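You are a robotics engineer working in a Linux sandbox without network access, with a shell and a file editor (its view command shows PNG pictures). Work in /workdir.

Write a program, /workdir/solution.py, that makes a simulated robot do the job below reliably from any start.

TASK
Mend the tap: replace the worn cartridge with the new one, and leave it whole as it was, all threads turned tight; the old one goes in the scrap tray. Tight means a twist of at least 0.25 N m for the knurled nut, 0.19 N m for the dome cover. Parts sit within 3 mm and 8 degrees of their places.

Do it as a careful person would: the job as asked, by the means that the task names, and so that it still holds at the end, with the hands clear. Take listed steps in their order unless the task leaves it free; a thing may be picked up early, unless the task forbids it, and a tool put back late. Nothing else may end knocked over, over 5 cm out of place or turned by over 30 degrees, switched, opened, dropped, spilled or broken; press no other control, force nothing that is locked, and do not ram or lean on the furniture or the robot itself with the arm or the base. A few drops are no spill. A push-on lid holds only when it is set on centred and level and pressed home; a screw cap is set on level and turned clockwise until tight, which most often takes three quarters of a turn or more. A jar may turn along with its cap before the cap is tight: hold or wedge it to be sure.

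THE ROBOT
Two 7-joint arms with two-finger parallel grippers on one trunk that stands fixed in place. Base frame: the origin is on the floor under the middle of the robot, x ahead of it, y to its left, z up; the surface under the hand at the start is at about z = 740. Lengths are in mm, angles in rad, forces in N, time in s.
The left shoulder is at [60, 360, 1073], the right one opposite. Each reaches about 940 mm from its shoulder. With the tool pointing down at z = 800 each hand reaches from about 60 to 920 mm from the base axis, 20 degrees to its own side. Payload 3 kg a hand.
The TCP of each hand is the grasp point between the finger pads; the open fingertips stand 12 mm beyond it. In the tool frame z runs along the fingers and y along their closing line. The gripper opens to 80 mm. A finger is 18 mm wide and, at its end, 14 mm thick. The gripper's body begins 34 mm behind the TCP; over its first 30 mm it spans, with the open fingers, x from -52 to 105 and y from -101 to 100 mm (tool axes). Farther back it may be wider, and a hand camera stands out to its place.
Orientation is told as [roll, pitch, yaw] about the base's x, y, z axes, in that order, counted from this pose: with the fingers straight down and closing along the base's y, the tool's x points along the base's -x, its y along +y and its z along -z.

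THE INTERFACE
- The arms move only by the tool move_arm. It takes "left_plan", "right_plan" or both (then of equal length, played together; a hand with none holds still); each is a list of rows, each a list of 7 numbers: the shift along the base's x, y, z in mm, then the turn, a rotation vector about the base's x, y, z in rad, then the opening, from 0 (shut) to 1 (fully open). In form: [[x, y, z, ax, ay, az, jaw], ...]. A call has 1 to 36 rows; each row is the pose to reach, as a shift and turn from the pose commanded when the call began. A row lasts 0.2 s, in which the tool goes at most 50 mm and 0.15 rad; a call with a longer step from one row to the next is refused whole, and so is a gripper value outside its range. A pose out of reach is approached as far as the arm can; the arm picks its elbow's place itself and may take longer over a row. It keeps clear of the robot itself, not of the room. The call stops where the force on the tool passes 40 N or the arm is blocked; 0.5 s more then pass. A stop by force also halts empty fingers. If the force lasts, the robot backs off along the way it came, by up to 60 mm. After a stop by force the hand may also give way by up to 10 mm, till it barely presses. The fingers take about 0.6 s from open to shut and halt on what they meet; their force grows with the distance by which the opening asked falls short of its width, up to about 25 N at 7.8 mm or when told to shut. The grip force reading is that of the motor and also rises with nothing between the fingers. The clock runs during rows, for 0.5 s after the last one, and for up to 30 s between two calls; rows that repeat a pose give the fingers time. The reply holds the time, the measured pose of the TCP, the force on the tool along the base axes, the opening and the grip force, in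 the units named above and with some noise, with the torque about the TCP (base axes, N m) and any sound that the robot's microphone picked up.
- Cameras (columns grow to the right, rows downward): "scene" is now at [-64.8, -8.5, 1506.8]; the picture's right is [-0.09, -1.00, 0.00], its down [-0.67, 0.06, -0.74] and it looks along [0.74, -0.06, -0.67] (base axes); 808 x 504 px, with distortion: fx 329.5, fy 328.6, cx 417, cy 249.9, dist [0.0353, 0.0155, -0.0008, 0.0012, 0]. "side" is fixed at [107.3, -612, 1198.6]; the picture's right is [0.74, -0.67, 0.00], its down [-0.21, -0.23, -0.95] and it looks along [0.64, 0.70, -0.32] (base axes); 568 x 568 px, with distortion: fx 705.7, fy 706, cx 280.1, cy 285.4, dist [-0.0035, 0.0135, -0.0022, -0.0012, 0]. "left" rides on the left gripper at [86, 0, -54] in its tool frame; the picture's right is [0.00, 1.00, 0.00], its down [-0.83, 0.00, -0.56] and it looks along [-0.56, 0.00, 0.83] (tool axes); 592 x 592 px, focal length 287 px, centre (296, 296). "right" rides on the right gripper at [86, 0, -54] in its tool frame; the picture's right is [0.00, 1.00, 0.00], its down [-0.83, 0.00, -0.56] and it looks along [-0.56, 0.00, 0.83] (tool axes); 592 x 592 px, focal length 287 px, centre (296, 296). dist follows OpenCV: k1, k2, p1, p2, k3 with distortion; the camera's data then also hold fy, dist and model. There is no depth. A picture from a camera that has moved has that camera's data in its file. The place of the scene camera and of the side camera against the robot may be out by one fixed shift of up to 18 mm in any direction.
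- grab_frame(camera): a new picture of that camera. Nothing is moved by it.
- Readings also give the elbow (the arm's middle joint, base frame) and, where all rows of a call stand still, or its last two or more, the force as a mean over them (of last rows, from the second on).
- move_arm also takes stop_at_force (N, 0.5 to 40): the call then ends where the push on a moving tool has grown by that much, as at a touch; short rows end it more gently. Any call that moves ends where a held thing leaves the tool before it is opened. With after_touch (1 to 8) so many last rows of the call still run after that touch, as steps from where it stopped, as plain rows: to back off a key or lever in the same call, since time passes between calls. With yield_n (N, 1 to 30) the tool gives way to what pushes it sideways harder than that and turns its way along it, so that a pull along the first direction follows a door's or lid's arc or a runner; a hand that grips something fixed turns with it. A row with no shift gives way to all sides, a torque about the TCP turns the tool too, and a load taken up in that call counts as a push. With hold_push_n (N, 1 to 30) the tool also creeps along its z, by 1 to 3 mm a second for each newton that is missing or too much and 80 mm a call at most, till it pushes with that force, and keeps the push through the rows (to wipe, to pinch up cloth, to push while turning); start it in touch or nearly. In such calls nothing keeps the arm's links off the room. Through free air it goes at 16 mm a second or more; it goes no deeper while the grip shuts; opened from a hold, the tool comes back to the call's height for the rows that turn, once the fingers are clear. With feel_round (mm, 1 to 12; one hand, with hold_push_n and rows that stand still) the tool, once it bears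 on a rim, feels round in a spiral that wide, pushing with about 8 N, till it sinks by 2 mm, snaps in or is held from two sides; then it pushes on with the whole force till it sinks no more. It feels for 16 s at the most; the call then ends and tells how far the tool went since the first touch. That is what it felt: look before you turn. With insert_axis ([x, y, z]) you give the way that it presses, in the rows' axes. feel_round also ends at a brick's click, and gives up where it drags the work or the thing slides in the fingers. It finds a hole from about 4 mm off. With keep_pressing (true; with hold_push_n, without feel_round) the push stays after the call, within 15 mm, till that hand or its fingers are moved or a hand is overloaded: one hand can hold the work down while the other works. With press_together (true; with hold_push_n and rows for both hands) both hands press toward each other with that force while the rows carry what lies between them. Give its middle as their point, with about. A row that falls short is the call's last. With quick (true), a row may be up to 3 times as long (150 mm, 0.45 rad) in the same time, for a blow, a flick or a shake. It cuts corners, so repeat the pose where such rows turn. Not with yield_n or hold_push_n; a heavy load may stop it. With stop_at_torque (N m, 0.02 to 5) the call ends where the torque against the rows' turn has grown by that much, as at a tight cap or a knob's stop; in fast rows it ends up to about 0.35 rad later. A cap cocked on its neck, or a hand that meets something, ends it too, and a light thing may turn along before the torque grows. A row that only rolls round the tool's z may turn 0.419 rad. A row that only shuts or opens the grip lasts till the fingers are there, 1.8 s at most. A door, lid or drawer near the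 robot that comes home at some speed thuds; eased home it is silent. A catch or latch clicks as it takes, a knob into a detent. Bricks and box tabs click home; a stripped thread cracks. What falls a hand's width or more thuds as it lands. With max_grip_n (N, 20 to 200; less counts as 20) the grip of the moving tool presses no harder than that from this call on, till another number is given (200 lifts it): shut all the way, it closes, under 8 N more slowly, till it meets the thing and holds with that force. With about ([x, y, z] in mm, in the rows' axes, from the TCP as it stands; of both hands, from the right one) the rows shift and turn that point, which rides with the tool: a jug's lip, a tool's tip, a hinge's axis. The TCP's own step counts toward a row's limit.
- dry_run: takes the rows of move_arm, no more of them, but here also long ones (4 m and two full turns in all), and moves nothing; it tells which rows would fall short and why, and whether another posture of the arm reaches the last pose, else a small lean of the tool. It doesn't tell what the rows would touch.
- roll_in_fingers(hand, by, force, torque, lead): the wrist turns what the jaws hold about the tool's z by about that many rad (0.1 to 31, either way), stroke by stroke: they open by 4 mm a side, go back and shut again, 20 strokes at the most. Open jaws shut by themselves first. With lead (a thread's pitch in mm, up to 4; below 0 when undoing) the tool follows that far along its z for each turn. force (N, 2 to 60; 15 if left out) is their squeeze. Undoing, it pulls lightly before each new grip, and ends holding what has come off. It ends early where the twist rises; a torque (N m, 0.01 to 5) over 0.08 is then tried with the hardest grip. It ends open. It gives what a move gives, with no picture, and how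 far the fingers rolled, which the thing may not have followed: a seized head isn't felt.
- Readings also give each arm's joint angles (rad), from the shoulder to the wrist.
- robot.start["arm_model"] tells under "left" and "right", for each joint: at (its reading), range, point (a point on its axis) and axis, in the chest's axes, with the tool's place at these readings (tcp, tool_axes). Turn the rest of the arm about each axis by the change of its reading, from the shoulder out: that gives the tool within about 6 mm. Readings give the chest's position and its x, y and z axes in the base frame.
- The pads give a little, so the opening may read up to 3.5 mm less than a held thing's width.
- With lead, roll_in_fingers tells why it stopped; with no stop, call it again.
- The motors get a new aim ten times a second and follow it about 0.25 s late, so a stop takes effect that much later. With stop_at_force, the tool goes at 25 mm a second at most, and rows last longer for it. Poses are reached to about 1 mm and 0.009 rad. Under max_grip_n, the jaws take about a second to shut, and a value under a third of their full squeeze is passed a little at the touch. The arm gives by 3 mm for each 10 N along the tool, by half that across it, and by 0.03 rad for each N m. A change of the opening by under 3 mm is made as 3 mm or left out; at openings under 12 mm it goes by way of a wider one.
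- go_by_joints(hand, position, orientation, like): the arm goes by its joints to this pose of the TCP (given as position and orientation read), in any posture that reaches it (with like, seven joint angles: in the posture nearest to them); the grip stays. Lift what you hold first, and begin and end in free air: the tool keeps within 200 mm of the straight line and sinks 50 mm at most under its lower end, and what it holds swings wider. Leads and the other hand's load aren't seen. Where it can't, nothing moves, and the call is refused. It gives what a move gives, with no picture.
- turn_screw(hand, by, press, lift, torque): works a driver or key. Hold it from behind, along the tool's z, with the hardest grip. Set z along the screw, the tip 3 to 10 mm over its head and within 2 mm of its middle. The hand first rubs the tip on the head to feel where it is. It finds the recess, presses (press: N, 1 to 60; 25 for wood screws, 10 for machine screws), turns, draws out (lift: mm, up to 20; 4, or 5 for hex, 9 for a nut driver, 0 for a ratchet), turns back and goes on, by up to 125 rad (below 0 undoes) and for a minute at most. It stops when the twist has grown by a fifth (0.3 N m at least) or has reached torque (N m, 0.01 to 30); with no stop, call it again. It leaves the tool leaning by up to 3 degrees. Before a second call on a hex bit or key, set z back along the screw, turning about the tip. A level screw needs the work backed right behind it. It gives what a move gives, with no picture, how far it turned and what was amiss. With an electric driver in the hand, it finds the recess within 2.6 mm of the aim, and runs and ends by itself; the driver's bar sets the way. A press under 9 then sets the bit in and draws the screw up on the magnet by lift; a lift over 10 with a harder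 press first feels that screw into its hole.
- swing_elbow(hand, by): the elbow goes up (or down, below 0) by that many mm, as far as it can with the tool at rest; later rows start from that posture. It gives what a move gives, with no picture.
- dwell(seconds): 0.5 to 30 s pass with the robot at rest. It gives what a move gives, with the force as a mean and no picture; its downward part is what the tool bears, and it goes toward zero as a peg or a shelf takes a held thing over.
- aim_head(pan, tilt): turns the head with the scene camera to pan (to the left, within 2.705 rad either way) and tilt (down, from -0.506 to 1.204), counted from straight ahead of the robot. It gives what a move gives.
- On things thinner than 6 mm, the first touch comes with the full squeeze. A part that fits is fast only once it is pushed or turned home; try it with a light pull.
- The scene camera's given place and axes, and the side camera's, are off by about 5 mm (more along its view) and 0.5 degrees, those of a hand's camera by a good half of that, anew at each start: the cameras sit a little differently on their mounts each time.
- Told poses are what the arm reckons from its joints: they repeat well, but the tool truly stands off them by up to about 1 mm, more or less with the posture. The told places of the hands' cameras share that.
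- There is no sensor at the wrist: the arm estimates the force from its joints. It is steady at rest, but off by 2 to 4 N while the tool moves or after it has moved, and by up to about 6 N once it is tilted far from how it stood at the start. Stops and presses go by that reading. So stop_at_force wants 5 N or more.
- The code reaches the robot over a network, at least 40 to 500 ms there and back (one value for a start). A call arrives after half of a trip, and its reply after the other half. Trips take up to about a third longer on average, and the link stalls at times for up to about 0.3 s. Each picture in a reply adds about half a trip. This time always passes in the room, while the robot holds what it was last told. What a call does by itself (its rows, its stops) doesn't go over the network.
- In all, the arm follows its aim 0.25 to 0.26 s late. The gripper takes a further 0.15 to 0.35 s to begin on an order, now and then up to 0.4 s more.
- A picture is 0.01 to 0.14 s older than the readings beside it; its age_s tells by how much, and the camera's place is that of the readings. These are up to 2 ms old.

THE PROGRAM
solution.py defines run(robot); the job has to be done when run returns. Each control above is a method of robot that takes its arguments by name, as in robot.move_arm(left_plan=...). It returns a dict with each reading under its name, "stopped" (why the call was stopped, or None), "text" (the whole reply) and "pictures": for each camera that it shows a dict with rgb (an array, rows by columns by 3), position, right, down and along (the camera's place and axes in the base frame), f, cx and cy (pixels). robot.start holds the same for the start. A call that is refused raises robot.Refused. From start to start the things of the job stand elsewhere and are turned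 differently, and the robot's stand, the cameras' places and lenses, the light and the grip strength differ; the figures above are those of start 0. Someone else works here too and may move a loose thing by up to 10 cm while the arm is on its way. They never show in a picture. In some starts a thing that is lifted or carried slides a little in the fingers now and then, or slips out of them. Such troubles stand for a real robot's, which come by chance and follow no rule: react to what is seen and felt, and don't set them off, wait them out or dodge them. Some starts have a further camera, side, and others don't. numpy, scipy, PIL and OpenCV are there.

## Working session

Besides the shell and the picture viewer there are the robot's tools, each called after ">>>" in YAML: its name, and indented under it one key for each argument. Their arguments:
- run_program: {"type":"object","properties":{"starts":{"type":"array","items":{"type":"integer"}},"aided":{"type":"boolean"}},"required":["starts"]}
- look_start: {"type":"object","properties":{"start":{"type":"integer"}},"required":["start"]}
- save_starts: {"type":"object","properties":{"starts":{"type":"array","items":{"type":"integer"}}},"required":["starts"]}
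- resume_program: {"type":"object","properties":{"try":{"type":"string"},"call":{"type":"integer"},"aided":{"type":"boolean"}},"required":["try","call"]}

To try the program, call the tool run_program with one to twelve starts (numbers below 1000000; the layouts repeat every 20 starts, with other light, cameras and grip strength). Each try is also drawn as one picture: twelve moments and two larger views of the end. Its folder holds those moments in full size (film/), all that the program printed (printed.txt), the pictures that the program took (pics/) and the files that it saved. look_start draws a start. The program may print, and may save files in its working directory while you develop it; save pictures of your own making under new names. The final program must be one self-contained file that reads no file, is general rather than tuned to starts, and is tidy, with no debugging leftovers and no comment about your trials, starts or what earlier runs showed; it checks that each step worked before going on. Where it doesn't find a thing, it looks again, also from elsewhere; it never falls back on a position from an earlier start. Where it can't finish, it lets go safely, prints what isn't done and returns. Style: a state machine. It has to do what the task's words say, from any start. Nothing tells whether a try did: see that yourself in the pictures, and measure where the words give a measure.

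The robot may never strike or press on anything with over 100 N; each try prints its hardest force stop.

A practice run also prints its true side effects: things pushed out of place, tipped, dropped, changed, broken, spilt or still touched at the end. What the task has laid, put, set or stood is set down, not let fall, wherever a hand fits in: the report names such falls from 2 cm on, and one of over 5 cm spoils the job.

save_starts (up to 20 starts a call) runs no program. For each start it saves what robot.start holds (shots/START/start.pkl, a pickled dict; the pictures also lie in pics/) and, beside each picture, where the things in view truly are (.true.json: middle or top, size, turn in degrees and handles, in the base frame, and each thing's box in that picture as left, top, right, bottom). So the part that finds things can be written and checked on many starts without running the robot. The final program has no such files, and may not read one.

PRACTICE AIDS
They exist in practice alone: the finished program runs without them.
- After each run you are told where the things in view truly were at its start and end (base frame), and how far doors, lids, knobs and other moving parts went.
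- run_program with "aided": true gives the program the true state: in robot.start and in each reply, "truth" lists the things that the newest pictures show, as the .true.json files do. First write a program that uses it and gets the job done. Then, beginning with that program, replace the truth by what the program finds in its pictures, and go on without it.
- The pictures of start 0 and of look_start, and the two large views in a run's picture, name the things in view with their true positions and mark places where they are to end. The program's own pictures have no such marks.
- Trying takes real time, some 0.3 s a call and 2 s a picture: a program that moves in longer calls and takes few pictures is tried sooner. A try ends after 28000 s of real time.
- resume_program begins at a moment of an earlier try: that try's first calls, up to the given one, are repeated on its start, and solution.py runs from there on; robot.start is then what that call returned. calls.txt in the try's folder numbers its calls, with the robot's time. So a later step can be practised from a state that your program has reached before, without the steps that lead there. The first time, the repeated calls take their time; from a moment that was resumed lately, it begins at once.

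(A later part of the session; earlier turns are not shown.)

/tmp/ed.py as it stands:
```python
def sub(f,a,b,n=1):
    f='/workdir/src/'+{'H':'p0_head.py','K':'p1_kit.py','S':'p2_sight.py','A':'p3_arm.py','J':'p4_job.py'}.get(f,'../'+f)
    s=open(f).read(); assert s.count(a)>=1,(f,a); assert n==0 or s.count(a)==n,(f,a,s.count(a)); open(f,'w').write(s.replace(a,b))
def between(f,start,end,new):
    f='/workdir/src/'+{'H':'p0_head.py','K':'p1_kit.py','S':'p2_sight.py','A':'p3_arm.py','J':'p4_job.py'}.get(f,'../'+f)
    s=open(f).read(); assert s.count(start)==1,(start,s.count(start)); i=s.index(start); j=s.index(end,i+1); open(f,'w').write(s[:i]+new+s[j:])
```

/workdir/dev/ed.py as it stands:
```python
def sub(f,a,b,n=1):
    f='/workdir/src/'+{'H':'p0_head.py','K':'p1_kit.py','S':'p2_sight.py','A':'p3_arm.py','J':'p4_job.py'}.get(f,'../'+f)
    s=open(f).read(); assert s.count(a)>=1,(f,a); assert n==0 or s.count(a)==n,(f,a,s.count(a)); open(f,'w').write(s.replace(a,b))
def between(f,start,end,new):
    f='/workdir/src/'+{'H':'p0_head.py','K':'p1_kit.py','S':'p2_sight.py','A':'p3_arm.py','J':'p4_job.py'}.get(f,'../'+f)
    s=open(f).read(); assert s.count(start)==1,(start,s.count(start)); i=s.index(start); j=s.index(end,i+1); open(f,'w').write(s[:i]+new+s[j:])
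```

```bash
cd /workdir; sed -n '1,75p' runs/033_start8/log.txt | grep -v picture | cut -c1-175
```

```text
 219  330.7    move l 1 [0.1 0.7 0. ] 0.00  -> [677.1, 443.8, 952.6] [-0.002, -0.002, 0.199] F [-0.2, -1.2, -0.7] Mz -0.08 op 61.0 0.1 
 220  330.7 LOCATE knurled nut [592.9 426.  752.6] yaw 0.0 tilt 0.0 ERR [-0.1  0.   0.6] 146.0 truetilt 0
 220  330.7 STATE DRAG knurled nut left
 221  330.7 STANCE (array([606.6, 426. , 768.9]), np.float64(0.0), np.float64(0.51), 0.0)
 222  333.1    move l 3 [-70.5 -17.2   0. ] -0.20  -> [606.9, 426.4, 952.5] [0.002, 0.005, -0.005] F [0.9, -1.8, 0.5] Mz -0.16 op 0.0 26.9 
 223  334.8    move l 5 [0. 0. 0.] 0.00  -> [606.6, 426.2, 952.8] [0.0, 0.515, -0.007] F [1.2, -1.5, 1.1] Mz -0.03 op 0.0 27.7 
 224  336.8    move l 7 [   0.     0.  -164.7] 0.00  -> [607.4, 426.3, 788.2] [0.0, 0.515, -0.005] F [0.1, -1.6, 0.8] Mz -0.23 op 0.0 27.5 
 225  341.6    move l 23 [  0.    0.  -26.9] 0.00 {'stop_at_force': 6} -> [606.9, 426.3, 767.3] [0.0, 0.515, -0.007] F [0.5, -2.3, 0.4] Mz -0.18 op 0.0 27.4 ['stopped in row 2
 226  342.6    move l 2 [ 0.   0.  -2.5] -0.00  -> [606.8, 426.3, 767.3] [0.0, 0.506, -0.005] F [-1.9, -2.3, 8.1] Mz -0.15 op 0.0 26.8 
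 227  343.4    move l 1 [0.  0.  2.5] 0.00  -> [606.7, 426.2, 767.3] [0.0, 0.506, -0.007] F [0.8, -2.1, 0.2] Mz -0.14 op 0.0 27.6 
 228  344.2    move l 1 [ 0.  0. -3.] 0.00  -> [606.7, 426.2, 767.3] [0.0, 0.506, -0.005] F [-2.3, -2.2, 7.8] Mz -0.14 op 0.0 26.9 
 229  345.7    move l 9 [35.3  7.2  0. ] 0.00 {'stop_at_force': 15} -> [616.1, 428.2, 767.4] [-0.002, 0.511, -0.006] F [-2.2, -1.3, 6.3] Mz -0.06 op 0.0 27.0 ['stopped in row 
 230  346.7    move l 2 [0. 0. 0.] -0.00  -> [616.2, 428.3, 767.4] [-0.002, 0.503, -0.005] F [-4.1, -1.7, 8.4] Mz -0.1 op 0.0 27.2 
 231  348.9    move l 8 [  0.    0.  185.1] 0.00  -> [616.5, 427.8, 949.4] [-0.002, 0.501, -0.007] F [1.0, -2.0, 0.2] Mz -0.18 op 0.0 27.5 
 232  349.7    move l 1 [-0.4  0.4  3.1] 0.00  -> [615.6, 428.9, 952.4] [0.009, 0.51, -0.001] F [1.0, -3.0, -0.1] Mz -0.21 op 0.0 27.1 
 234  351.4    move l 5 [0. 0. 0.] 0.00  -> [615.3, 428.2, 952.3] [0.007, 0.006, -0.005] F [0.4, -1.2, -0.5] Mz -0.24 op 0.0 27.1 
 235  352.6    move l 3 [98.1  4.5  0. ] -0.00  -> [714.4, 433.3, 953.2] [0.007, 0.009, -0.005] F [0.8, -1.1, 1.4] Mz -0.1 op 0.0 27.7 
 238  354.3    move l 3 [-28.3  79.3   0. ] 0.00  -> [685.3, 512.6, 952.5] [0.005, 0.005, -0.005] F [-1.5, -1.7, -1.2] Mz -0.17 op 0.0 27.4 
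 239  354.3 LOCATE knurled nut [599.5 512.7 752.6] yaw 0.0 tilt 0.0 ERR [0.5 0.7 0.6] 147.0 truetilt 0
 239  354.3 PRINT knurled nut 0.51 wanted [35.3  7.2  0. ] went [ 6.5 86.7 -0. ]
 241  356.0    move l 3 [-87.8 -48.    0. ] -0.00  -> [597.8, 464.1, 951.9] [0.002, 0.0, -0.003] F [-0.4, -1.0, 0.6] Mz -0.1 op 0.0 27.1 
 242  356.0 LOCATE dome cover [512.1 464.7 752.4] yaw 0.0 tilt 0.0 ERR [0.1 0.7 0.4] 109.0 truetilt 0
 242  356.0 STATE DRAG dome cover left
 243  356.0 STANCE (array([498.6, 467.4, 779.6]), np.float64(-0.2), np.float64(-0.51), 0.0)
 244  357.7    move l 3 [-99.5   3.4   0. ] -0.19  -> [498.0, 467.3, 952.0] [0.004, 0.002, -0.197] F [-0.3, -0.7, -0.4] Mz -0.12 op 0.0 27.3 
 245  359.4    move l 5 [0. 0. 0.] 0.00  -> [498.2, 467.4, 952.8] [0.005, -0.511, -0.194] F [-0.1, -0.8, -0.5] Mz -0.11 op 0.0 27.5 
 246  361.4    move l 7 [   0.    0. -154.] 0.00  -> [498.7, 467.6, 798.4] [0.002, -0.51, -0.192] F [0.8, -0.3, -0.3] Mz -0.08 op 0.0 27.2 
 247  363.5    move l 23 [  0.    0.  -26.9] 0.00 {'stop_at_force': 6} -> [498.3, 467.7, 792.2] [0.002, -0.508, -0.192] F [0.7, -0.4, 0.0] Mz -0.07 op 0.0 27.4 ['stopped in ro
 248  364.6    move l 2 [ 0.   0.  -2.5] -0.00  -> [498.2, 467.6, 792.2] [0.002, -0.508, -0.192] F [1.0, -0.5, 2.8] Mz -0.07 op 0.0 27.2 
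 249  365.4    move l 1 [0.  0.  2.5] 0.00  -> [497.9, 467.5, 792.2] [0.002, -0.508, -0.192] F [0.7, -0.7, 0.1] Mz -0.06 op 0.0 27.2 
 250  366.1    move l 1 [ 0.  0. -3.] 0.00  -> [497.9, 467.5, 792.0] [0.002, -0.51, -0.192] F [-0.5, -1.1, 8.7] Mz -0.09 op 0.0 27.2 
 251  368.6    move l 9 [-33.9  12.1   0. ] 0.00 {'stop_at_force': 15} -> [464.3, 479.6, 789.1] [-0.002, -0.506, -0.192] F [-0.7, 0.0, -0.8] Mz 0.1 op 0.0 27.1 
 252  369.6    move l 2 [0. 0. 0.] 0.00  -> [464.5, 479.5, 789.1] [-0.002, -0.506, -0.192] F [-0.6, -0.1, -1.1] Mz 0.11 op 0.0 27.2 
 253  371.6    move l 7 [  0.    0.  163.3] 0.00  -> [464.2, 479.9, 951.6] [-0.002, -0.504, -0.192] F [0.4, -0.9, -0.9] Mz 0.03 op 0.0 27.0 
 255  373.3    move l 5 [0. 0. 0.] 0.00  -> [463.6, 480.2, 952.5] [0.0, 0.005, -0.194] F [0.2, -0.5, 0.0] Mz -0.14 op 0.0 27.2 
 256  375.3    move l 3 [ 98.2 -19.4   0. ] 0.00  -> [562.3, 461.5, 952.7] [0.0, 0.002, -0.194] F [-1.3, -1.7, 1.2] Mz -0.15 op 0.0 27.5 
 259  376.9    move l 2 [37.5 -9.4  0. ] -0.00  -> [599.7, 451.6, 952.4] [0.0, 0.004, -0.194] F [-0.9, -2.4, 0.1] Mz -0.01 op 0.0 27.1 
 260  376.9 LOCATE dome cover [515.7 467.7 752.4] yaw 0.0 tilt 0.0 ERR [0.7 0.7 0.4] 100.0 truetilt 0
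 260  376.9 PRINT dome cover -0.51 wanted [-33.9  12.1   0. ] went [ 3.6  3.  -0. ]
 262  378.9    move l 1 [0.  0.4 0. ] -0.00  -> [599.5, 451.8, 952.5] [0.0, 0.002, -0.194] F [-1.0, -2.5, -0.1] Mz -0.02 op 0.0 27.5 
 263  378.9 LOCATE dome cover [516.  467.5 752.3] yaw 0.0 tilt 0.0 ERR [1.  0.5 0.3] 100.0 truetilt 0
 263  378.9 STATE DRAG dome cover left
 264  378.9 STANCE (array([509.7, 481.1, 774.6]), np.float64(2.0), np.float64(0.85), 0.0)
 265  383.9    move l 19 [-90.4  29.8   0. ] 2.19  -> [509.7, 480.9, 952.5] [-0.003, 0.0, 2.002] F [1.5, -1.0, -0.3] Mz -0.16 op 0.0 27.7 
 266  386.1    move l 8 [0. 0. 0.] 0.00  -> [509.5, 481.0, 953.0] [-0.007, 0.852, 1.996] F [0.9, 1.5, -0.2] Mz -0.12 op 0.0 26.9 
 267  388.1    move l 7 [   0.     0.  -154.1] 0.00  -> [509.4, 481.7, 798.7] [-0.005, 0.852, 1.997] F [-1.0, 1.6, -2.2] Mz -0.17 op 0.0 27.5 
 268  390.2    move l 27 [  0.    0.  -31.8] 0.00 {'stop_at_force': 6} -> [509.5, 482.0, 791.9] [-0.002, 0.85, 2.0] F [-0.1, 1.0, -1.5] Mz -0.09 op 0.0 27.0 ['stopped in row 8
 269  391.2    move l 2 [ 0.   0.  -2.5] -0.00  -> [509.6, 481.8, 791.8] [-0.002, 0.852, 1.998] F [-1.0, 0.5, 4.7] Mz -0.1 op 0.0 27.2 
 270  392.0    move l 1 [0.  0.  2.5] 0.00  -> [509.5, 481.9, 791.9] [-0.002, 0.85, 1.998] F [0.2, 1.2, -1.2] Mz -0.12 op 0.0 27.1 
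 271  392.8    move l 1 [ 0.  0. -3.] 0.00  -> [509.6, 481.9, 791.8] [-0.004, 0.85, 1.998] F [-1.2, 1.9, 6.7] Mz -0.12 op 0.0 26.9 
 272  395.4    move l 10 [-35.6   5.1   0. ] 0.00 {'stop_at_force': 15} -> [476.3, 486.4, 792.0] [-0.007, 0.854, 1.997] F [5.4, -0.1, 6.9] Mz -0.14 op 0.0 27.7 
 273  396.4    move l 2 [0. 0. 0.] 0.00  -> [476.1, 486.5, 792.1] [-0.007, 0.854, 1.997] F [5.2, 0.5, 6.4] Mz -0.12 op 0.0 26.8 
 274  398.4    move l 7 [  0.    0.  163.6] 0.00  -> [473.4, 486.4, 952.7] [-0.002, 0.847, 1.998] F [1.0, 1.1, -1.2] Mz -0.15 op 0.0 27.4 
 276  400.8    move l 8 [0. 0. 0.] 0.00  -> [474.7, 487.0, 953.1] [-0.003, 0.002, 2.0] F [0.0, -0.8, 1.5] Mz -0.23 op 0.0 26.9 
 277  402.0    move l 3 [-29.4  63.7   0. ] 0.00  -> [444.4, 549.5, 952.6] [-0.004, 0.005, 1.998] F [-0.1, -1.2, -0.7] Mz -0.12 op 0.0 27.3 
 278  402.0 LOCATE dome cover [480.1 471.9 752.4] yaw 0.0 tilt 0.0 ERR [ 0.1 -0.1  0.4] 100.0 truetilt 0
 278  402.0 PRINT dome cover 0.85 wanted [-35.6   5.1   0. ] went [-35.9   4.4   0.1]
 280  403.9    move l 4 [119.1  40.1   0. ] -0.00  -> [564.2, 590.3, 953.4] [-0.002, 0.004, 2.0] F [0.3, -1.3, 0.3] Mz -0.02 op 0.0 27.6 
 281  403.9 LOCATE knurled nut [599.2 512.2 752.5] yaw 0.0 tilt 0.0 ERR [0.2 0.2 0.5] 147.0 truetilt 0
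 281  403.9 STATE DRAG knurled nut left
 281  403.9 STANCE None
 281  403.9 PRINT there is no room for the hand at the knurled nut
 283  405.3    move l 1 [-0.2 -0.5  0. ] 0.00  -> [563.3, 589.4, 952.5] [-0.004, 0.004, 2.0] F [0.2, -1.4, 0.2] Mz -0.02 op 0.0 26.9 
 284  405.3 LOCATE knurled nut [599.3 512.2 752.6] yaw 0.0 tilt 0.0 ERR [0.3 0.2 0.6] 147.0 truetilt 0
 284  405.3 PRINT knurled nut -0.85 wanted [0. 0. 0.] went [0.1 0.  0. ]
```

```bash
cd /workdir; ls; wc -l src/*.py; cat build.py; ls /tmp/ed.py dev/; ls runs | tail -20
```

```text
build.py
dev
pics
runs
shots
solution.py
src
start0
tab.py
v
  113 src/p0_head.py
  191 src/p1_kit.py
  414 src/p2_sight.py
  222 src/p3_arm.py
 1085 src/p4_job.py
 2025 total
import sys,glob,pickle,base64
# build.py [dev] [resume runs/X call] [exp file]
a=sys.argv[1:]
s='\n'.join(open(f).read().rstrip('\n')+'\n' for f in sorted(glob.glob('/workdir/src/p[0-9]*.py')))
if a:
    s+=open('/workdir/dev/hooks.py').read()
    if 'resume' in a:
        i=a.index('resume'); d=pickle.load(open('%s/s%03d.pkl'%(a[i+1],int(a[i+2])),'rb')); d['call']=int(a[i+2]); d['model']=pickle.load(open('/workdir/shots/0/start.pkl','rb'))['arm_model']
        s+='import base64\nRESUME=pickle.loads(base64.b64decode(%r))\n'%base64.b64encode(pickle.dumps(d))
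    if 'exp' in a: s+=open(a[a.index('exp')+1]).read()
compile(s,'solution.py','exec'); open('/workdir/solution.py','w').write(s); print(len(s.split('\n')),'lines')
/tmp/ed.py

dev/:
a1.py
base.py
cases.py
e1.py
e10.py
e11.py
e12.py
e2.py
e3.py
e4.py
e5.py
e6.py
e7.py
e8.py
e9.py
ed.py
geo.py
hooks.py
lib.py
mont.py
x1.py
x2.py
x3.py
x4.py
x5.py
x6.py
x7.py
027_start7
027_start8
027_start9
028_start0
028_start1
028_start11
028_start13
028_start15
028_start17
028_start18
028_start19
028_start3
028_start5
028_start6
028_start8
029_start13
030_start8
031_start8
032_start8
033_start8
```

```bash
cd /workdir; cat src/p0_head.py src/p1_kit.py
```

```text
"""Replace the worn cartridge of a mixer tap and put the tap together again.

The program is a state machine (class Job).  Things are found by laying edge
and colour models of the kit's parts over the pictures.  Lengths are in mm,
angles in rad, forces in N.  A part's own frame has its origin in the middle of
its foot and its x axis along its lug, handle or spout.
"""
from collections import Counter
from contextlib import contextmanager, suppress
from dataclasses import dataclass, field, replace
from enum import Enum, auto

import cv2
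import numpy as np
from scipy.spatial import cKDTree
from scipy.spatial.transform import Rotation

UP = np.array([0.0, 0.0, 1.0])
TABLE_HEIGHT = 740.0
BOARD_THICKNESS = 12.0


class Trouble(Exception):
    """A step did not work; the state machine decides how to go on."""


class OutOfSight(Trouble):
    """No camera can be brought over a place."""


class Slip(Trouble):
    """What the fingers held has left them."""


# ------------------------------------------------------------------ geometry

def turned(yaw):
    return Rotation.from_rotvec([0.0, 0.0, yaw]).as_matrix()


def pitched(angle):
    return Rotation.from_rotvec([0.0, angle, 0.0]).as_matrix()


def heading(yaw):
    return np.array([np.cos(yaw), np.sin(yaw), 0.0])


def wrapped(angle):
    return (angle + np.pi) % (2 * np.pi) - np.pi


def at_height(point, z):
    return np.array([point[0], point[1], z], float)


def apart(a, b):
    """Horizontal distance between two points."""
    return float(np.hypot(a[0] - b[0], a[1] - b[1]))


def unit(vector):
    return vector / np.linalg.norm(vector)


def span(half, step):
    count = int(round(half / step))
    return np.arange(-count, count + 1) * step


def lattice(xs, ys, zs=(0.0,)):
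    return np.stack(np.meshgrid(xs, ys, zs), -1).reshape(-1, 3).astype(float)


@dataclass(eq=False)
class Pose:
    position: np.ndarray
    axes: np.ndarray

    @property
    def yaw(self):
        return float(np.arctan2(self.axes[1, 0], self.axes[0, 0]))

    @property
    def tilt(self):
        return float(np.arccos(np.clip(self.axes[2, 2], -1, 1)))

    def outward(self, points):
        """From this frame into the base frame."""
        return np.asarray(points, float) @ self.axes.T + self.position

    def inward(self, points):
        """From the base frame into this frame."""
        return (np.asarray(points, float) - self.position) @ self.axes

    def along(self, distance):
        """Shifted along its own z."""
        return Pose(self.outward(distance * UP), self.axes)

    def times(self, other):
        return Pose(self.outward(other.position), self.axes @ other.axes)

    def inverse(self):
        return Pose(self.inward(np.zeros(3)), self.axes.T)

    def seen_from(self, frame):
        return frame.inverse().times(self)

    def nudged(self, change):
        """Shifted by change[:3] and turned by change[3:], in the base's axes."""
        return Pose(self.position + change[:3],
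                    Rotation.from_rotvec(change[3:6]).as_matrix() @ self.axes)


# ------------------------------------------------------------------- the kit

def ring(radius, z, count=40, centre=(0.0, 0.0)):
    """Edge points of a level circle: rows of a point and its tangent."""
    a = (np.arange(count) + 0.5) * 2 * np.pi / count
    return np.c_[centre[0] + radius * np.cos(a), centre[1] + radius * np.sin(a),
                 np.full(count, z), -np.sin(a), np.cos(a), np.zeros(count)]


def line(start, end, count):
    start, way = np.array(start, float), np.subtract(end, start)
    share = (np.arange(count)[:, None] + 0.5) / count
    return np.c_[start + share * way, np.tile(unit(way), (count, 1))]


def path(corners, count):
    return np.vstack([line(a, b, count) for a, b in zip(corners, corners[1:])])


def rectangle(x0, x1, half_y, z, count):
    return path([(x0, -half_y, z), (x1, -half_y, z), (x1, half_y, z),
                 (x0, half_y, z), (x0, -half_y, z)], count)


@dataclass(eq=False)
class Shape:
    """What a camera sees of a thing, in the thing's own frame."""
    edges: np.ndarray
    solids: list = field(default_factory=list)   # tubes: inner and outer radius, foot, top
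    skins: list = field(default_factory=list)    # pairs of a material and points on it
    outlined: bool = False                       # the tubes' outlines count as edges too

    def raised(self, z):
        return Shape(self.edges + [0, 0, z, 0, 0, 0],
                     [(a, b, foot + z, top + z) for a, b, foot, top in self.solids],
                     [(material, points[:, :3] + z * UP) for material, points in self.skins],
                     self.outlined)

    def __add__(self, other):
        return Shape(np.vstack([self.edges, other.edges]), self.solids + other.solids,
                     self.skins + other.skins, self.outlined)

    @property
    def cloud(self):
        """Points all over the thing's outside."""
        rings = [ring(outer, z, 20) for _, outer, foot, top in self.solids
                 for z in np.linspace(foot, top, int((top - foot) / 8) + 2)]
        return np.vstack(rings + [self.edges])[:, :3]

    def visible(self, points, eye):
        rays = eye - points[:, :3]
        rays /= np.linalg.norm(rays, axis=1, keepdims=True)
        probes = points[:, None, :3] + rays[:, None] * np.arange(1.5, 150, 1.5)[:, None]
        radius, z = np.hypot(probes[..., 0], probes[..., 1]), probes[..., 2]
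        free = np.ones(len(points), bool)
        for inner, outer, foot, top in self.solids:
            free &= ~((radius > inner) & (radius < outer - 0.4)
                      & (z > foot + 0.4) & (z < top - 0.4)).any(1)
        return free

    def outlines(self, eye):
        """Where the tubes' sides turn away from this point."""
        away, lines = np.hypot(eye[0], eye[1]), []
        for _, outer, foot, top in self.solids:
            count = int((top - foot) * away / np.linalg.norm(eye) / 2)
            for side in (-1, 1) if count and away > outer else ():
                rim = outer * heading(np.arctan2(eye[1], eye[0]) + side * np.arccos(outer / away))
                lines.append(line(rim + foot * UP, rim + top * UP, count))
        return lines

    def seen_from(self, eye):
        """The shape without what it hides of itself from this point."""
        edges = np.vstack([self.edges] + (self.outlines(eye) if self.outlined else []))
        skins = [(material, points[self.visible(points, eye)]) for material, points in self.skins]
        return Shape(edges[self.visible(edges, eye)], self.solids, [skin for skin in skins if len(skin[1])],
                     self.outlined)


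@dataclass(eq=False)
class Part:
    name: str
    shape: Shape            # what of it is round
    width: float            # between the fingers
    waist: float            # the middle of the band that they take, above its foot
    grip: float             # the TCP above its foot
    height: float
    seat: float             # its foot above the tap's foot when it is home
    key: Shape = None       # what tells which way it points
    inside: Shape = None    # the walls of a hollow part, with the edges within
    most_tilt: float = np.pi    # at which it can come to rest
    likeness: float = 1.0       # from which it counts as seen when it lies askew
    turns: int = 0          # length of its thread
    tight: float = 0.0      # twist that the task asks for, N m

    @property
    def whole(self):
        return self.shape + self.key if self.key else self.shape

    @property
    def middle(self):
        return float(self.shape.edges[:, 2].mean())

    @property
    def diameters(self):
        return [2 * outer for _, outer, _, _ in self.shape.solids]

    @property
    def all_round(self):
        """Its round shape as it is seen from any side."""
        if self.inside:
            return Shape(np.vstack([self.shape.edges, self.inside.edges]), self.inside.solids, outlined=True)
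        return Shape(self.shape.edges, self.shape.solids, self.shape.skins, outlined=True)

    def shape_at(self, pose):
        """The whole shape to look for when it has this attitude."""
        if pose.tilt < 0.5:
            return self.whole
        return self.all_round + self.key if self.key else self.all_round


def cartridge(name, material):
    lug = path([(17.4, -3.4, 37), (20.3, -3.4, 37), (20.3, 3.4, 37), (17.4, 3.4, 37)], 3)
    stem = rectangle(-4.45, 4.45, 4.45, 71.5, 4)
    solids = [(-1, 17.4, 0, 38), (-1, 12.3, 37, 52), (-1, 5, 51, 71)]
    body = Shape(np.vstack([ring(17.4, 38), ring(12.3, 52, 28), ring(17.3, 0)]), solids,
                 [(material, np.vstack([ring(15, 38, 10), ring(9, 52, 8), ring(17.4, 10, 9), ring(17.4, 26, 8)]))])
    key = Shape(np.vstack([lug, lug, stem]), solids,
                [(material, line((19, -3, 37), (19, 3, 37), 3))])
    return Part(name, body, width=24.5, waist=45, grip=52, height=72, seat=78, key=key,
                most_tilt=0.6 * np.pi, likeness=0.77)


HANDLE_LENGTH = 100.0
LEVER = Part(
    'lever',
    Shape(np.vstack([ring(20, 23, 48), ring(21.8, 0)]),
          [(-1, 20, 0, 23), (-1, 21.8, 0, 8), (-1, 10, 22, 25)]),
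    width=44, waist=10, grip=15, height=34, seat=133,
    key=Shape(np.vstack([ring(1.8, 26.6, 8, (8, 4)), ring(1.8, 26.6, 8, (8, -4)),
                         line((25, 8.4, 22.8), (99, 8.1, 34.4), 12),
                         line((25, -8.4, 22.8), (99, -8.1, 34.4), 12),
                         line((99, -8, 34.4), (99, 8, 34.4), 4),
                         rectangle(-4.8, 4.8, 4.8, 0, 3)])))
HANDLE = np.vstack([line((24, y, z), (99, y, z + 11.6), 25)[:, :3] for y in (-8, 0, 8) for z in (15, 22.8)])
DOME = Part(
    'dome cover',
    Shape(np.vstack([ring(26, 21.3), ring(14.25, 25.1), ring(27.5, 0)]),
          [(14.7, 27.5, 0, 19), (14.7, 20, 18, 24.5)]),
    width=55, waist=10, grip=15, height=25, seat=104, turns=2, tight=0.19,
    inside=Shape(np.vstack([ring(25.2, 0), ring(20.8, 21.5), ring(14.1, 21.5)]),
                 [(25.6, 27.5, 0, 19), (22.5, 26, 18, 21.5), (14.7, 22.9, 21.3, 24.6)]))
NUT = Part(
    'knurled nut',
    Shape(np.vstack([ring(23.75, 14.2), ring(12.9, 14.2), ring(24.2, 0)]),
          [(13.3, 24.2, 0, 14)]),
    width=48.5, waist=7, grip=13.5, height=14, seat=106, turns=3, tight=0.25,
    inside=Shape(np.vstack([ring(21.2, 0), ring(21.2, 9.5), ring(12.9, 9.5)]),
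                 [(21.7, 24.2, 0, 14), (13.3, 22.1, 9.3, 14)]))
WORN = cartridge('worn cartridge', 'rusty')
NEW = cartridge('new cartridge', 'blue')
PITCH = 1.5

BLOCK_HEIGHT = 32.0
BLOCK = Shape(rectangle(-55, 84.7, 99.8, BLOCK_HEIGHT, 20), [(-1, 27.3, 30, 104)],
              [('oak', lattice((-35, 15, 65), (-80, -55, 55, 80), (BLOCK_HEIGHT,)))])
BODY = Shape(np.vstack([ring(27.1, 104), ring(20.9, 115), ring(18.7, 115.5)]),
             [(18.9, 20.9, 103, 115)])
COLLAR_HEIGHT = 116.0
TRAY_FLOOR = 4.0
TRAY_HEIGHT = 28.0
TRAY = Shape(rectangle(-64, 64, 54, TRAY_HEIGHT, 12),
             skins=[('red', lattice((-45, 0, 45), (-35, 0, 35), (15,)))])

# In the tap's frame: the block's top with the spout, and the end of the room that is free behind the board.
TAP_BULK = np.vstack([lattice(np.linspace(-55, 85, 15), span(100, 10), (BLOCK_HEIGHT,)),
                      lattice(np.arange(30, 190, 10), (-13, 0, 13), (60, 80, 100))])
ROOM_BEHIND = 112.0
BACKDROP = np.vstack([lattice((-ROOM_BEHIND - 0.35 * height,), span(600, 15), (height,))
                      for height in range(0, 290, 20)])


def tap_shape(stack, proud=0.0):
    """The tap on its block with these parts in their places, the topmost so much too high."""
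    shape = BLOCK + BODY
    for part in stack:
        seated = (part.whole if part is LEVER else part.shape).raised(part.seat + proud * (part is stack[-1]))
        if part.turns:
            seated.solids = [(-1, *solid[1:]) for solid in seated.solids]
        shape = shape + Shape(seated.edges, seated.solids)
    return shape
```

```bash
cd /workdir; cat src/p2_sight.py
```

```text
# --------------------------------------------------------------------- sight

# Materials by their tint, which is (log R/G, log G/B) less that of the board, and by how spotty they are.
MATERIALS = {
    'beige': lambda u, v, spots: (abs(u - 0.04) < 0.2) & (abs(v - 0.04) < 0.2),
    'rusty': lambda u, v, spots: (abs(u - 0.09) < 0.23) & (abs(v - 0.2) < 0.33) & (spots > 2.5),
    'oak': lambda u, v, spots: (u > 0.02) & (u < 0.35) & (v > 0.07) & (v < 0.35),
    'blue': lambda u, v, spots: (u < -0.25) & (v < -0.42),
    'red': lambda u, v, spots: (u > 0.25) & (v < 0.08),
}
HAND_COVERS_FROM_ROW = 530


def grain_of(image, blur):
    """Each pixel's edge direction as a complex number of twice its angle; small where no edge is."""
    red, green, blue = cv2.split(cv2.GaussianBlur(image, (0, 0), blur))
    doubled, power = 0, (0.02 / (0.5 + blur)) ** 2
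    for channel in ((red + green + blue) / 3, red - green, green - blue):
        gx, gy = (cv2.Sobel(channel, cv2.CV_32F, *order) / 8 for order in ((1, 0), (0, 1)))
        doubled, power = doubled + (gy - 1j * gx) ** 2, power + gx * gx + gy * gy
    return doubled / power


def spots_of(image):
    """How much a picture varies round each pixel in its calmest direction, as against its usual pixel."""
    light = cv2.GaussianBlur(image[..., 1:].mean(2), (0, 0), 1.0)
    gx, gy = (cv2.Sobel(light, cv2.CV_32F, *order) for order in ((1, 0), (0, 1)))
    xx, yy, xy = (cv2.GaussianBlur(product, (0, 0), 3.0) for product in (gx * gx, gy * gy, gx * gy))
    spots = np.sqrt(np.maximum((xx + yy) / 2 - np.hypot((xx - yy) / 2, xy), 0))
    return spots / np.clip(np.median(spots), 0.04, 0.07)


class View:
    """A picture with its camera.  `mount` corrects the camera's told place and axes."""

    def __init__(self, picture, on_hand, mount=np.zeros(6), board_tint=np.zeros(2)):
        self.told = Pose(np.array(picture['position'], float),
                         Rotation.from_matrix(np.c_[picture['right'], picture['down'],
                                                    picture['along']]).as_matrix())
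        self.focal = np.array([picture['f'], picture.get('fy', picture['f'])], np.float32)
        self.centre = np.array([picture['cx'], picture['cy']], np.float32)
        self.rgb = np.ascontiguousarray(picture['rgb'][:HAND_COVERS_FROM_ROW if on_hand else None])
        if picture.get('dist') is not None:
            lens = np.r_[np.c_[np.diag(self.focal), self.centre], [UP]]
            self.rgb = cv2.undistort(self.rgb, lens, np.array(picture['dist'], float))
        self.size = np.array(self.rgb.shape[1::-1])
        smooth = cv2.GaussianBlur(self.rgb.astype(np.float32), (0, 0), 0.7)
        self.lab = cv2.cvtColor(smooth / 255, cv2.COLOR_RGB2Lab)
        self.log = np.log(smooth + 8)
        self.tint = cv2.GaussianBlur(-np.diff(self.log, axis=2), (0, 0), 0.8) - board_tint
        self.spots = spots_of(self.log)
        self.grains, self.unexplained = {}, np.ones(self.rgb.shape[:2], np.uint8)
        self.remount(mount)

    def remount(self, mount):
        self.camera = self.told.times(Pose(mount[:3], Rotation.from_rotvec(mount[3:]).as_matrix()))

    def project(self, points):
        local = self.camera.inward(points)
        return local[..., :2] / np.maximum(local[..., 2:], 1.0) * self.focal + self.centre

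    def shows(self, pixels, margin=0):
        return ((pixels >= margin) & (pixels <= self.size - 1 - margin)).all(-1)

    def sample(self, image, pixels):
        index = np.rint(np.clip(pixels, 0, self.size - 1)).astype(int)
        return image[index[..., 1], index[..., 0]]

    def made_of(self, material, points):
        pixels = self.project(points)
        tint = self.sample(self.tint, pixels)
        return MATERIALS[material](tint[..., 0], tint[..., 1], self.sample(self.spots, pixels)) & self.shows(pixels)

    def usual_tint(self, points):
        """The tint of the brighter half of these points."""
        pixels = self.project(points)
        pixels = pixels[self.shows(pixels)]
        if len(pixels) < 20:
            return np.zeros(2)
        light = self.sample(self.log, pixels).sum(1)
        return np.median(self.sample(self.tint, pixels)[light >= np.median(light)], axis=0)

    def grain(self, blur):
        blur = round(max(blur, 0.5) * 2) / 2
        if blur not in self.grains:
            grain = grain_of(self.log, blur) * self.unexplained
            self.grains[blur] = np.dstack([grain.real, grain.imag]).astype(np.float32)
        return self.grains[blur]

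    def pass_over(self, points):
        """Blot out a thing that is known to be there, so that nothing else is matched to it."""
        pixels = self.project(points)
        if self.shows(pixels, -100).all():
            cv2.fillConvexPoly(self.unexplained, cv2.convexHull(np.int32(np.rint(pixels))), 0)
            self.grains.clear()

    def nearest_edges(self, points, tangents, reach):
        """Where the picture has an edge across each model point: place, normal, weight."""
        pixels = self.project(points)
        along = self.project(points + 0.1 * tangents) - pixels
        along /= np.linalg.norm(along, axis=1, keepdims=True) + 1e-9
        normals = along[:, ::-1] * [1, -1]
        steps = span(reach + 1, 0.5)
        profile = 0
        for side in (-1.5, 0.0, 1.5):
            probes = (pixels + side * along)[:, None] + steps[:, None] * normals[:, None]
            probes = np.clip(probes, -10, 2000).astype(np.float32)
            profile = profile + cv2.remap(self.lab, probes[..., 0], probes[..., 1], cv2.INTER_LINEAR) / 3
        slope = np.linalg.norm((profile[:, 2:] - profile[:, :-2]) * [1, 1.5, 1.5], axis=2)
        before, here, after, steps = slope[:, :-2], slope[:, 1:-1], slope[:, 2:], steps[2:-2]
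        merit = ((here >= before) & (here > after)) * np.minimum(here, 12) * np.exp(-(steps / reach) ** 2)
        best = merit.argmax(1)
        a, b, c = (values[np.arange(len(best)), best] for values in (before, here, after))
        offset = steps[best] + np.clip(0.25 * (a - c) / np.minimum(a - 2 * b + c, -1e-6), -0.5, 0.5)
        found = (merit.max(1) > 0) & (b > 1.0) & self.shows(pixels, reach + 2)
        return pixels + offset[:, None] * normals, normals, found * np.minimum(b / 6, 1)


def skin_match(view, shape, positions, axes):
    """The share of a shape's coloured points that look right, for each position."""
    shares = [view.made_of(material, positions[:, None] + points[:, :3] @ axes.T).mean(1)
              for material, points in shape.skins]
    return np.mean(shares, axis=0) if shares else np.ones(len(positions))


def edge_match(view, shape, positions, axes, blur):
    """How well the picture's edges run along the shape's, up to 1, for each position."""
    if not len(shape.edges):
        return np.zeros(len(positions))
    turn = axes.T @ view.camera.axes
    origins, offsets, tangents = (np.float32(vectors.T) for vectors in (
        view.camera.inward(positions), shape.edges[:, :3] @ turn, shape.edges[:, 3:] @ turn))
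    points = origins[:, :, None] + offsets[:, None]
    x, y = points[:2] / np.maximum(points[2], 1)
    dx, dy = tangents[0] - x * tangents[2], tangents[1] - y * tangents[2]
    grain = cv2.remap(view.grain(blur), x * view.focal[0] + view.centre[0], y * view.focal[1] + view.centre[1],
                      cv2.INTER_NEAREST)
    square = dx * dx + dy * dy + 1e-9
    cosine, sine = (dx * dx - dy * dy) / square, 2 * dx * dy / square
    if not shape.outlined:
        return (grain[..., 0] * cosine + grain[..., 1] * sine).mean(1)
    # Seen from its side a tube is mostly parallel lines, which must not be enough for a match.
    weight = np.sqrt(square)
    weight /= weight.sum(1, keepdims=True)
    cosine, sine = (part - (weight * part).sum(1, keepdims=True) for part in (cosine, sine))
    return ((weight * (grain[..., 0] * cosine + grain[..., 1] * sine)).sum(1)
            / np.maximum((weight * (cosine * cosine + sine * sine)).sum(1), 0.5))


def match(view, shape, pose):
    """Edge and colour match of a shape at one pose."""
    shape, place = shape.seen_from(pose.inward(view.camera.position)), pose.position[None]
    return (float(edge_match(view, shape, place, pose.axes, 0.5)[0]),
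            float(skin_match(view, shape, place, pose.axes)[0]))


def likeness(matches):
    """Edge and colour match in one number."""
    edges, colour = matches
    return edges + 0.4 * colour


def support(views, shape, pose):
    """How much of the pictures a shape at this pose explains: the more edges that match, the better."""
    return sum((match(view, shape, pose)[0] - 0.3)
               * len(shape.seen_from(pose.inward(view.camera.position)).edges) for view in views)


def sweep(views, shape, positions, rotations, step, count=1):
    """The best few of all these poses of a shape; the positions lie `step` apart."""
    middle, scored = positions.mean(0), []
    for axes in rotations:
        likely, score = positions, np.zeros(len(positions))
        for view in views:
            seen = shape.seen_from(Pose(middle, axes).inward(view.camera.position))
            blur = 0.4 * step * view.focal[0] / np.linalg.norm(middle - view.camera.position)
            skin = skin_match(view, seen, likely, axes)
            keep = skin >= 0.6 * skin.max()
            likely = likely[keep]
            score = score[keep] + edge_match(view, seen, likely, axes, blur) + 0.4 * skin[keep]
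        scored += [(score[i], likely[i], axes) for i in np.argsort(-score)[:20 * count]]
    best = []
    for _, position, axes in sorted(scored, key=lambda entry: -entry[0]):
        if all(np.linalg.norm(position - pose.position) > 4 * step for pose in best):
            best.append(Pose(position, axes))
            if len(best) == count:
                break
    return best


def adjust(layout, spread, reaches=(5, 4, 3, 2, 2)):
    """Robust least squares on edges.

    layout(change) yields (view, edges, pose) for a change of the unknowns, and
    `spread` tells how far each unknown may be off.  Returns the best change.
    """
    spread = np.asarray(spread, float)
    free = np.eye(len(spread))[spread > 0] * spread
    state = np.zeros(len(free))
    for reach in reaches:
        targets = [view.nearest_edges(pose.outward(edges[:, :3]), edges[:, 3:] @ pose.axes.T, reach)
                   for view, edges, pose in layout(state @ free)]

        def misses(values):
            return np.concatenate([((view.project(pose.outward(edges[:, :3])) - places) * normals).sum(1)
                                   for (view, edges, pose), (places, normals, _)
                                   in zip(layout(values @ free), targets)])

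        miss = misses(state)
        slopes = np.stack([(misses(state + nudge) - miss) * 1e3 for nudge in 1e-3 * np.eye(len(free))], 1)
        trust = np.concatenate([target[2] for target in targets])
        step = np.zeros(len(free))
        for _ in range(6):
            weight = trust * np.clip(1 - ((miss + slopes @ step) / max(0.8 * reach, 1.5)) ** 2, 0, 1) ** 2
            step = -np.linalg.solve(slopes.T @ (slopes * weight[:, None]) + np.eye(len(free)),
                                    slopes.T @ (weight * miss) + state)
        state = state + step
    return state @ free


def refine(views, shape, pose, spread):
    """The pose near this one at which the shape fits the pictures best."""
    seen = [(view, shape.seen_from(pose.inward(view.camera.position)).edges) for view in views]
    return pose.nudged(adjust(lambda change: [(*pair, pose.nudged(change)) for pair in seen], spread))


def calibrate(views, shape, pose, height_spread):
    """From several views of one thing: the camera's mount and the thing's pose."""
    edges = [shape.seen_from(pose.inward(view.camera.position)).edges for view in views]

    def layout(change):
        for view, seen in zip(views, edges):
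            view.remount(change[6:])
            yield view, seen, pose.nudged(change)

    change = adjust(layout, [5, 5, height_spread, 0, 0, 0.05] + [3] * 3 + [0.005] * 3,
                    reaches=(12, 10, 8, 6, 4, 3, 2, 2))
    for view in views:
        view.remount(change[6:])
    return change[6:], pose.nudged(change)


def all_yaws(step, within=np.pi, about=0.0):
    return [turned(about + yaw) for yaw in span(within, step)]


def find_flat(view, shape, centre, half, step, rotations, height_spread=0.3, count=3):
    """The best (match, pose) of a shape that stands at the centre's height, or None."""
    positions = centre + lattice(span(half, step), span(half, step))
    positions = positions[view.shows(view.project(positions + shape.edges[:, 2].mean() * UP))]
    if not len(positions):
        return None
    spread = [step + 2, step + 2, height_spread, 0, 0, 0.1 * (len(rotations) > 1)]
    found = []
    for pose in sweep([view], shape, positions, rotations, step, count):
        pose = refine([view], shape, pose, spread)
        found.append((match(view, shape, pose), pose))
    return best_of(found)


def find_rectangles(view, material, length, width, centre, half, count):
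    """Poses of the level rectangles of this size and material that stand out best round a point."""
    cell = 3.0
    steps, reach = span(half, cell), span(np.hypot(length, width) / 2 + 2 * cell, cell)
    points = centre + lattice(steps, steps)
    pixels = view.project(points).reshape(len(steps), -1, 2)
    plan = cv2.remap(view.log, np.clip(pixels, -10, 2000).astype(np.float32), None, cv2.INTER_LINEAR)
    grain = grain_of(plan, 1.0) * view.shows(pixels, 3)
    colour = view.made_of(material, points).reshape(grain.shape).astype(np.float32)
    best, yaws = np.zeros(grain.shape), np.zeros(grain.shape)
    for yaw in np.arange(0, np.pi, 0.05):
        local = abs(lattice(reach, reach) @ turned(yaw)).reshape(len(reach), -1, 3)
        past_end, past_side = local[..., 0] - length / 2, local[..., 1] - width / 2
        sides, ends = (abs(past_side) < cell) & (past_end < 0), (abs(past_end) < cell) & (past_side < 0)
        inside = (past_end < 0) & (past_side < 0)
        along = (grain * np.exp(-2j * yaw)).real.astype(np.float32)
        score = (cv2.filter2D(along, -1, (sides / sides.sum() - ends / ends.sum()) / 2)
                 + 0.3 * cv2.filter2D(colour, -1, inside / inside.sum()))
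        yaws[score > best] = yaw
        best = np.maximum(best, score)
    best, found = best.ravel(), []
    while len(found) < count and best.max() > 0.35:
        top = best.argmax()
        found.append(Pose(points[top], turned(yaws.ravel()[top])))
        best[np.linalg.norm(points - points[top], axis=1) < 30] = 0
    return found


def best_of(found):
    return max(filter(None, found), key=lambda entry: likeness(entry[0]), default=None)


def find_tap(view, stack, centre, half):
    """The best (match, pose) of the tap within `half` of this point on the board, or None."""
    shape, found = tap_shape(stack), []
    for block in find_rectangles(view, 'oak', 140, 200, centre + BLOCK_HEIGHT * UP, half + 130, 3):
        for yaw in (block.yaw, block.yaw + np.pi):
            axis = at_height(block.position - 15 * heading(yaw), centre[2])
            found.append(find_flat(view, shape, axis, 21, 3.0, all_yaws(0.04, 0.08, yaw), 4, 2))
    return best_of(found)


def track_tap(view, stack, last):
    """The tap's pose if it is about where it was, else None."""
    found = find_flat(view, tap_shape(stack), last.position, 6, 1.0, all_yaws(0.02, 0.08, last.yaw), count=1)
    if found and found[0][0] > 0.4 and match(view, BLOCK, found[1])[0] > 0.2:
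        return found[1]
    return None


def find_tray(view, centre, half):
    """The tray's pose within `half` of this point on the board, or None."""
    found = best_of(
        find_flat(view, TRAY, at_height(rim.position, centre[2]), 9, 3.0, all_yaws(0.05, 0.1, rim.yaw), count=1)
        for rim in find_rectangles(view, 'red', 128, 108, centre + TRAY_HEIGHT * UP, half + 90, 3))
    return found[1] if found and min(found[0]) > 0.35 else None


def find_standing(view, part, centre, half):
    """The pose of a part that stands upright within `half` of this point, or None."""
    found = find_flat(view, part.shape, centre, half, 2.0, [np.eye(3)])
    if not found or found[0][0] < (0.4 if part.shape.skins else 0.55) or found[0][1] < 0.4:
        return None
    if not part.key:
        return found[1]
    return refine([view], part.whole, keyed([view], part, found[1]), [1, 1, 0.3, 0, 0, 0.05])


def keyed(views, part, pose):
    """A part's pose, turned about its own axis to where its handle or lug is seen."""
    return sweep(views, part.key, pose.position[None], [pose.axes @ turn for turn in all_yaws(0.035)], 0.7)[0]


def attitudes(part, step):
    """Tilt by tilt, the rotations that a fallen part may have."""
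    for tilt in np.linspace(0, part.most_tilt, 1 + round(part.most_tilt / step)):
        count = 1 + int(2 * np.pi * np.sin(tilt) / step)
        yield [turned(yaw) @ pitched(tilt) for yaw in np.linspace(0, 2 * np.pi, count, endpoint=False)]


def find_resting(view, part, ground):
    """Where a part seems to rest on these points, in any attitude: pairs of support and middle."""
    shape, found = part.all_round.raised(-part.middle), []
    ground = ground[view.shows(view.project(ground), 10)]
    _, tiles = np.unique((ground[:, :2] - ground[:1, :2]) // 128, axis=0, return_inverse=True)
    for rotations in attitudes(part, np.pi / 10):
        lift = -(shape.cloud @ rotations[0].T)[:, 2].min()
        for tile in set(tiles):
            for pose in sweep([view], shape, ground[tiles == tile] + lift * UP, rotations, 4.0, 2):
                pose = refine([view], shape, pose, [4, 4, 4, 0.2, 0.2, 0.2])
                edges, colour = match(view, shape, pose)
                if edges > 0.33 and colour > 0.3:
                    found.append((support([view], shape, pose), pose.position))
    leads = []
    for lead in sorted(found, key=lambda lead: -lead[0]):
        if all(apart(lead[1], middle) > 25 for _, middle in leads):
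            leads.append(lead)
    return leads


def best_lead(leads, tried):
    """The untried one of these middles that has the most support from all views, or None."""
    fresh = [middle for _, middle in leads if all(apart(middle, other) > 15 for other in tried)]
    return max(fresh, default=None,
               key=lambda middle: sum(weight for weight, other in leads if apart(middle, other) < 15))


def find_seated(views, part, stack, tap):
    """The pose of a part if the tap looks more as if it sat squarely on top than not; else None."""
    tap = refine(views, tap_shape([]), tap, [1, 1, 0, 0, 0, 0.01])
    best, proud = max((support(views, tap_shape(stack + [part], proud), tap), proud) for proud in range(12))
    return tap.along(part.seat + proud) if best > support(views, tap_shape(stack), tap) + 30 else None


def find_askew(views, part, middle, height_play):
    """The pose of a part in any attitude with its middle near this point, or None."""
    shape, found = part.all_round.raised(-part.middle), []
    middles = middle + lattice(span(15, 3), span(15, 3), span(height_play, 3))
    tilts = list(attitudes(part, 0.19))
    for first in range(0, len(tilts), 3):
        for pose in sweep(views, shape, middles, sum(tilts[first:first + 3], []), 3.0, 2):
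            found.append(refine(views, shape, pose, [3, 3, 3, 0.1, 0.1, 0.1]).along(-part.middle))
    shape = part.all_round
    if part.key:
        shape = shape + part.key
        found = [refine(views, shape, keyed(views, part, pose), [1, 1, 1, 0.1, 0.1, 0.1]) for pose in found]
    pose = max(found, key=lambda pose: support(views, shape, pose))
    return pose if np.mean([likeness(match(view, shape, pose)) for view in views]) > part.likeness else None


def recheck(view, shape, pose):
    """The pose of a thing if it is still within a few millimetres of this one, else None."""
    found = find_flat(view, replace(shape, skins=[]), pose.position, 5, 1.0, [pose.axes], count=1)
    return found[1] if found and found[0][0] > 0.35 else None


def find_held(view, part, hand, expected):
    """A held part's pose in the hand's frame, or None.  It may have slid or tipped."""
    whole = part.shape_at(expected)
    shape = Shape(whole.edges[np.hypot(*whole.edges[:, :2].T) < 40], whole.solids,
                  outlined=whole.outlined).raised(-part.grip)
    pivot, best = hand.times(expected).along(part.grip).position, None
    for aside, down, lean in ((3, 3, 0.0), (12, 12 + part.height - part.grip, 0.42)):
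        slides = lattice(span(aside, 1.0), span(1, 1.0), np.arange(-down, aside + 1)) @ hand.axes.T
        rotations = [hand.axes @ pitched(angle) @ expected.axes for angle in span(lean, 0.07)]
        pose, = sweep([view], shape, pivot + slides, rotations, 1.0)
        pose = refine([view], shape, pose, [2, 2, 2, 0.02, 0.02, 0])
        quality = match(view, shape, pose)[0]
        if best is None or quality > best[0] + 0.08:
            best = quality, pose
        if quality > 0.7:
            break
    return best[1].along(-part.grip).seen_from(hand) if best[0] > 0.3 else None
```

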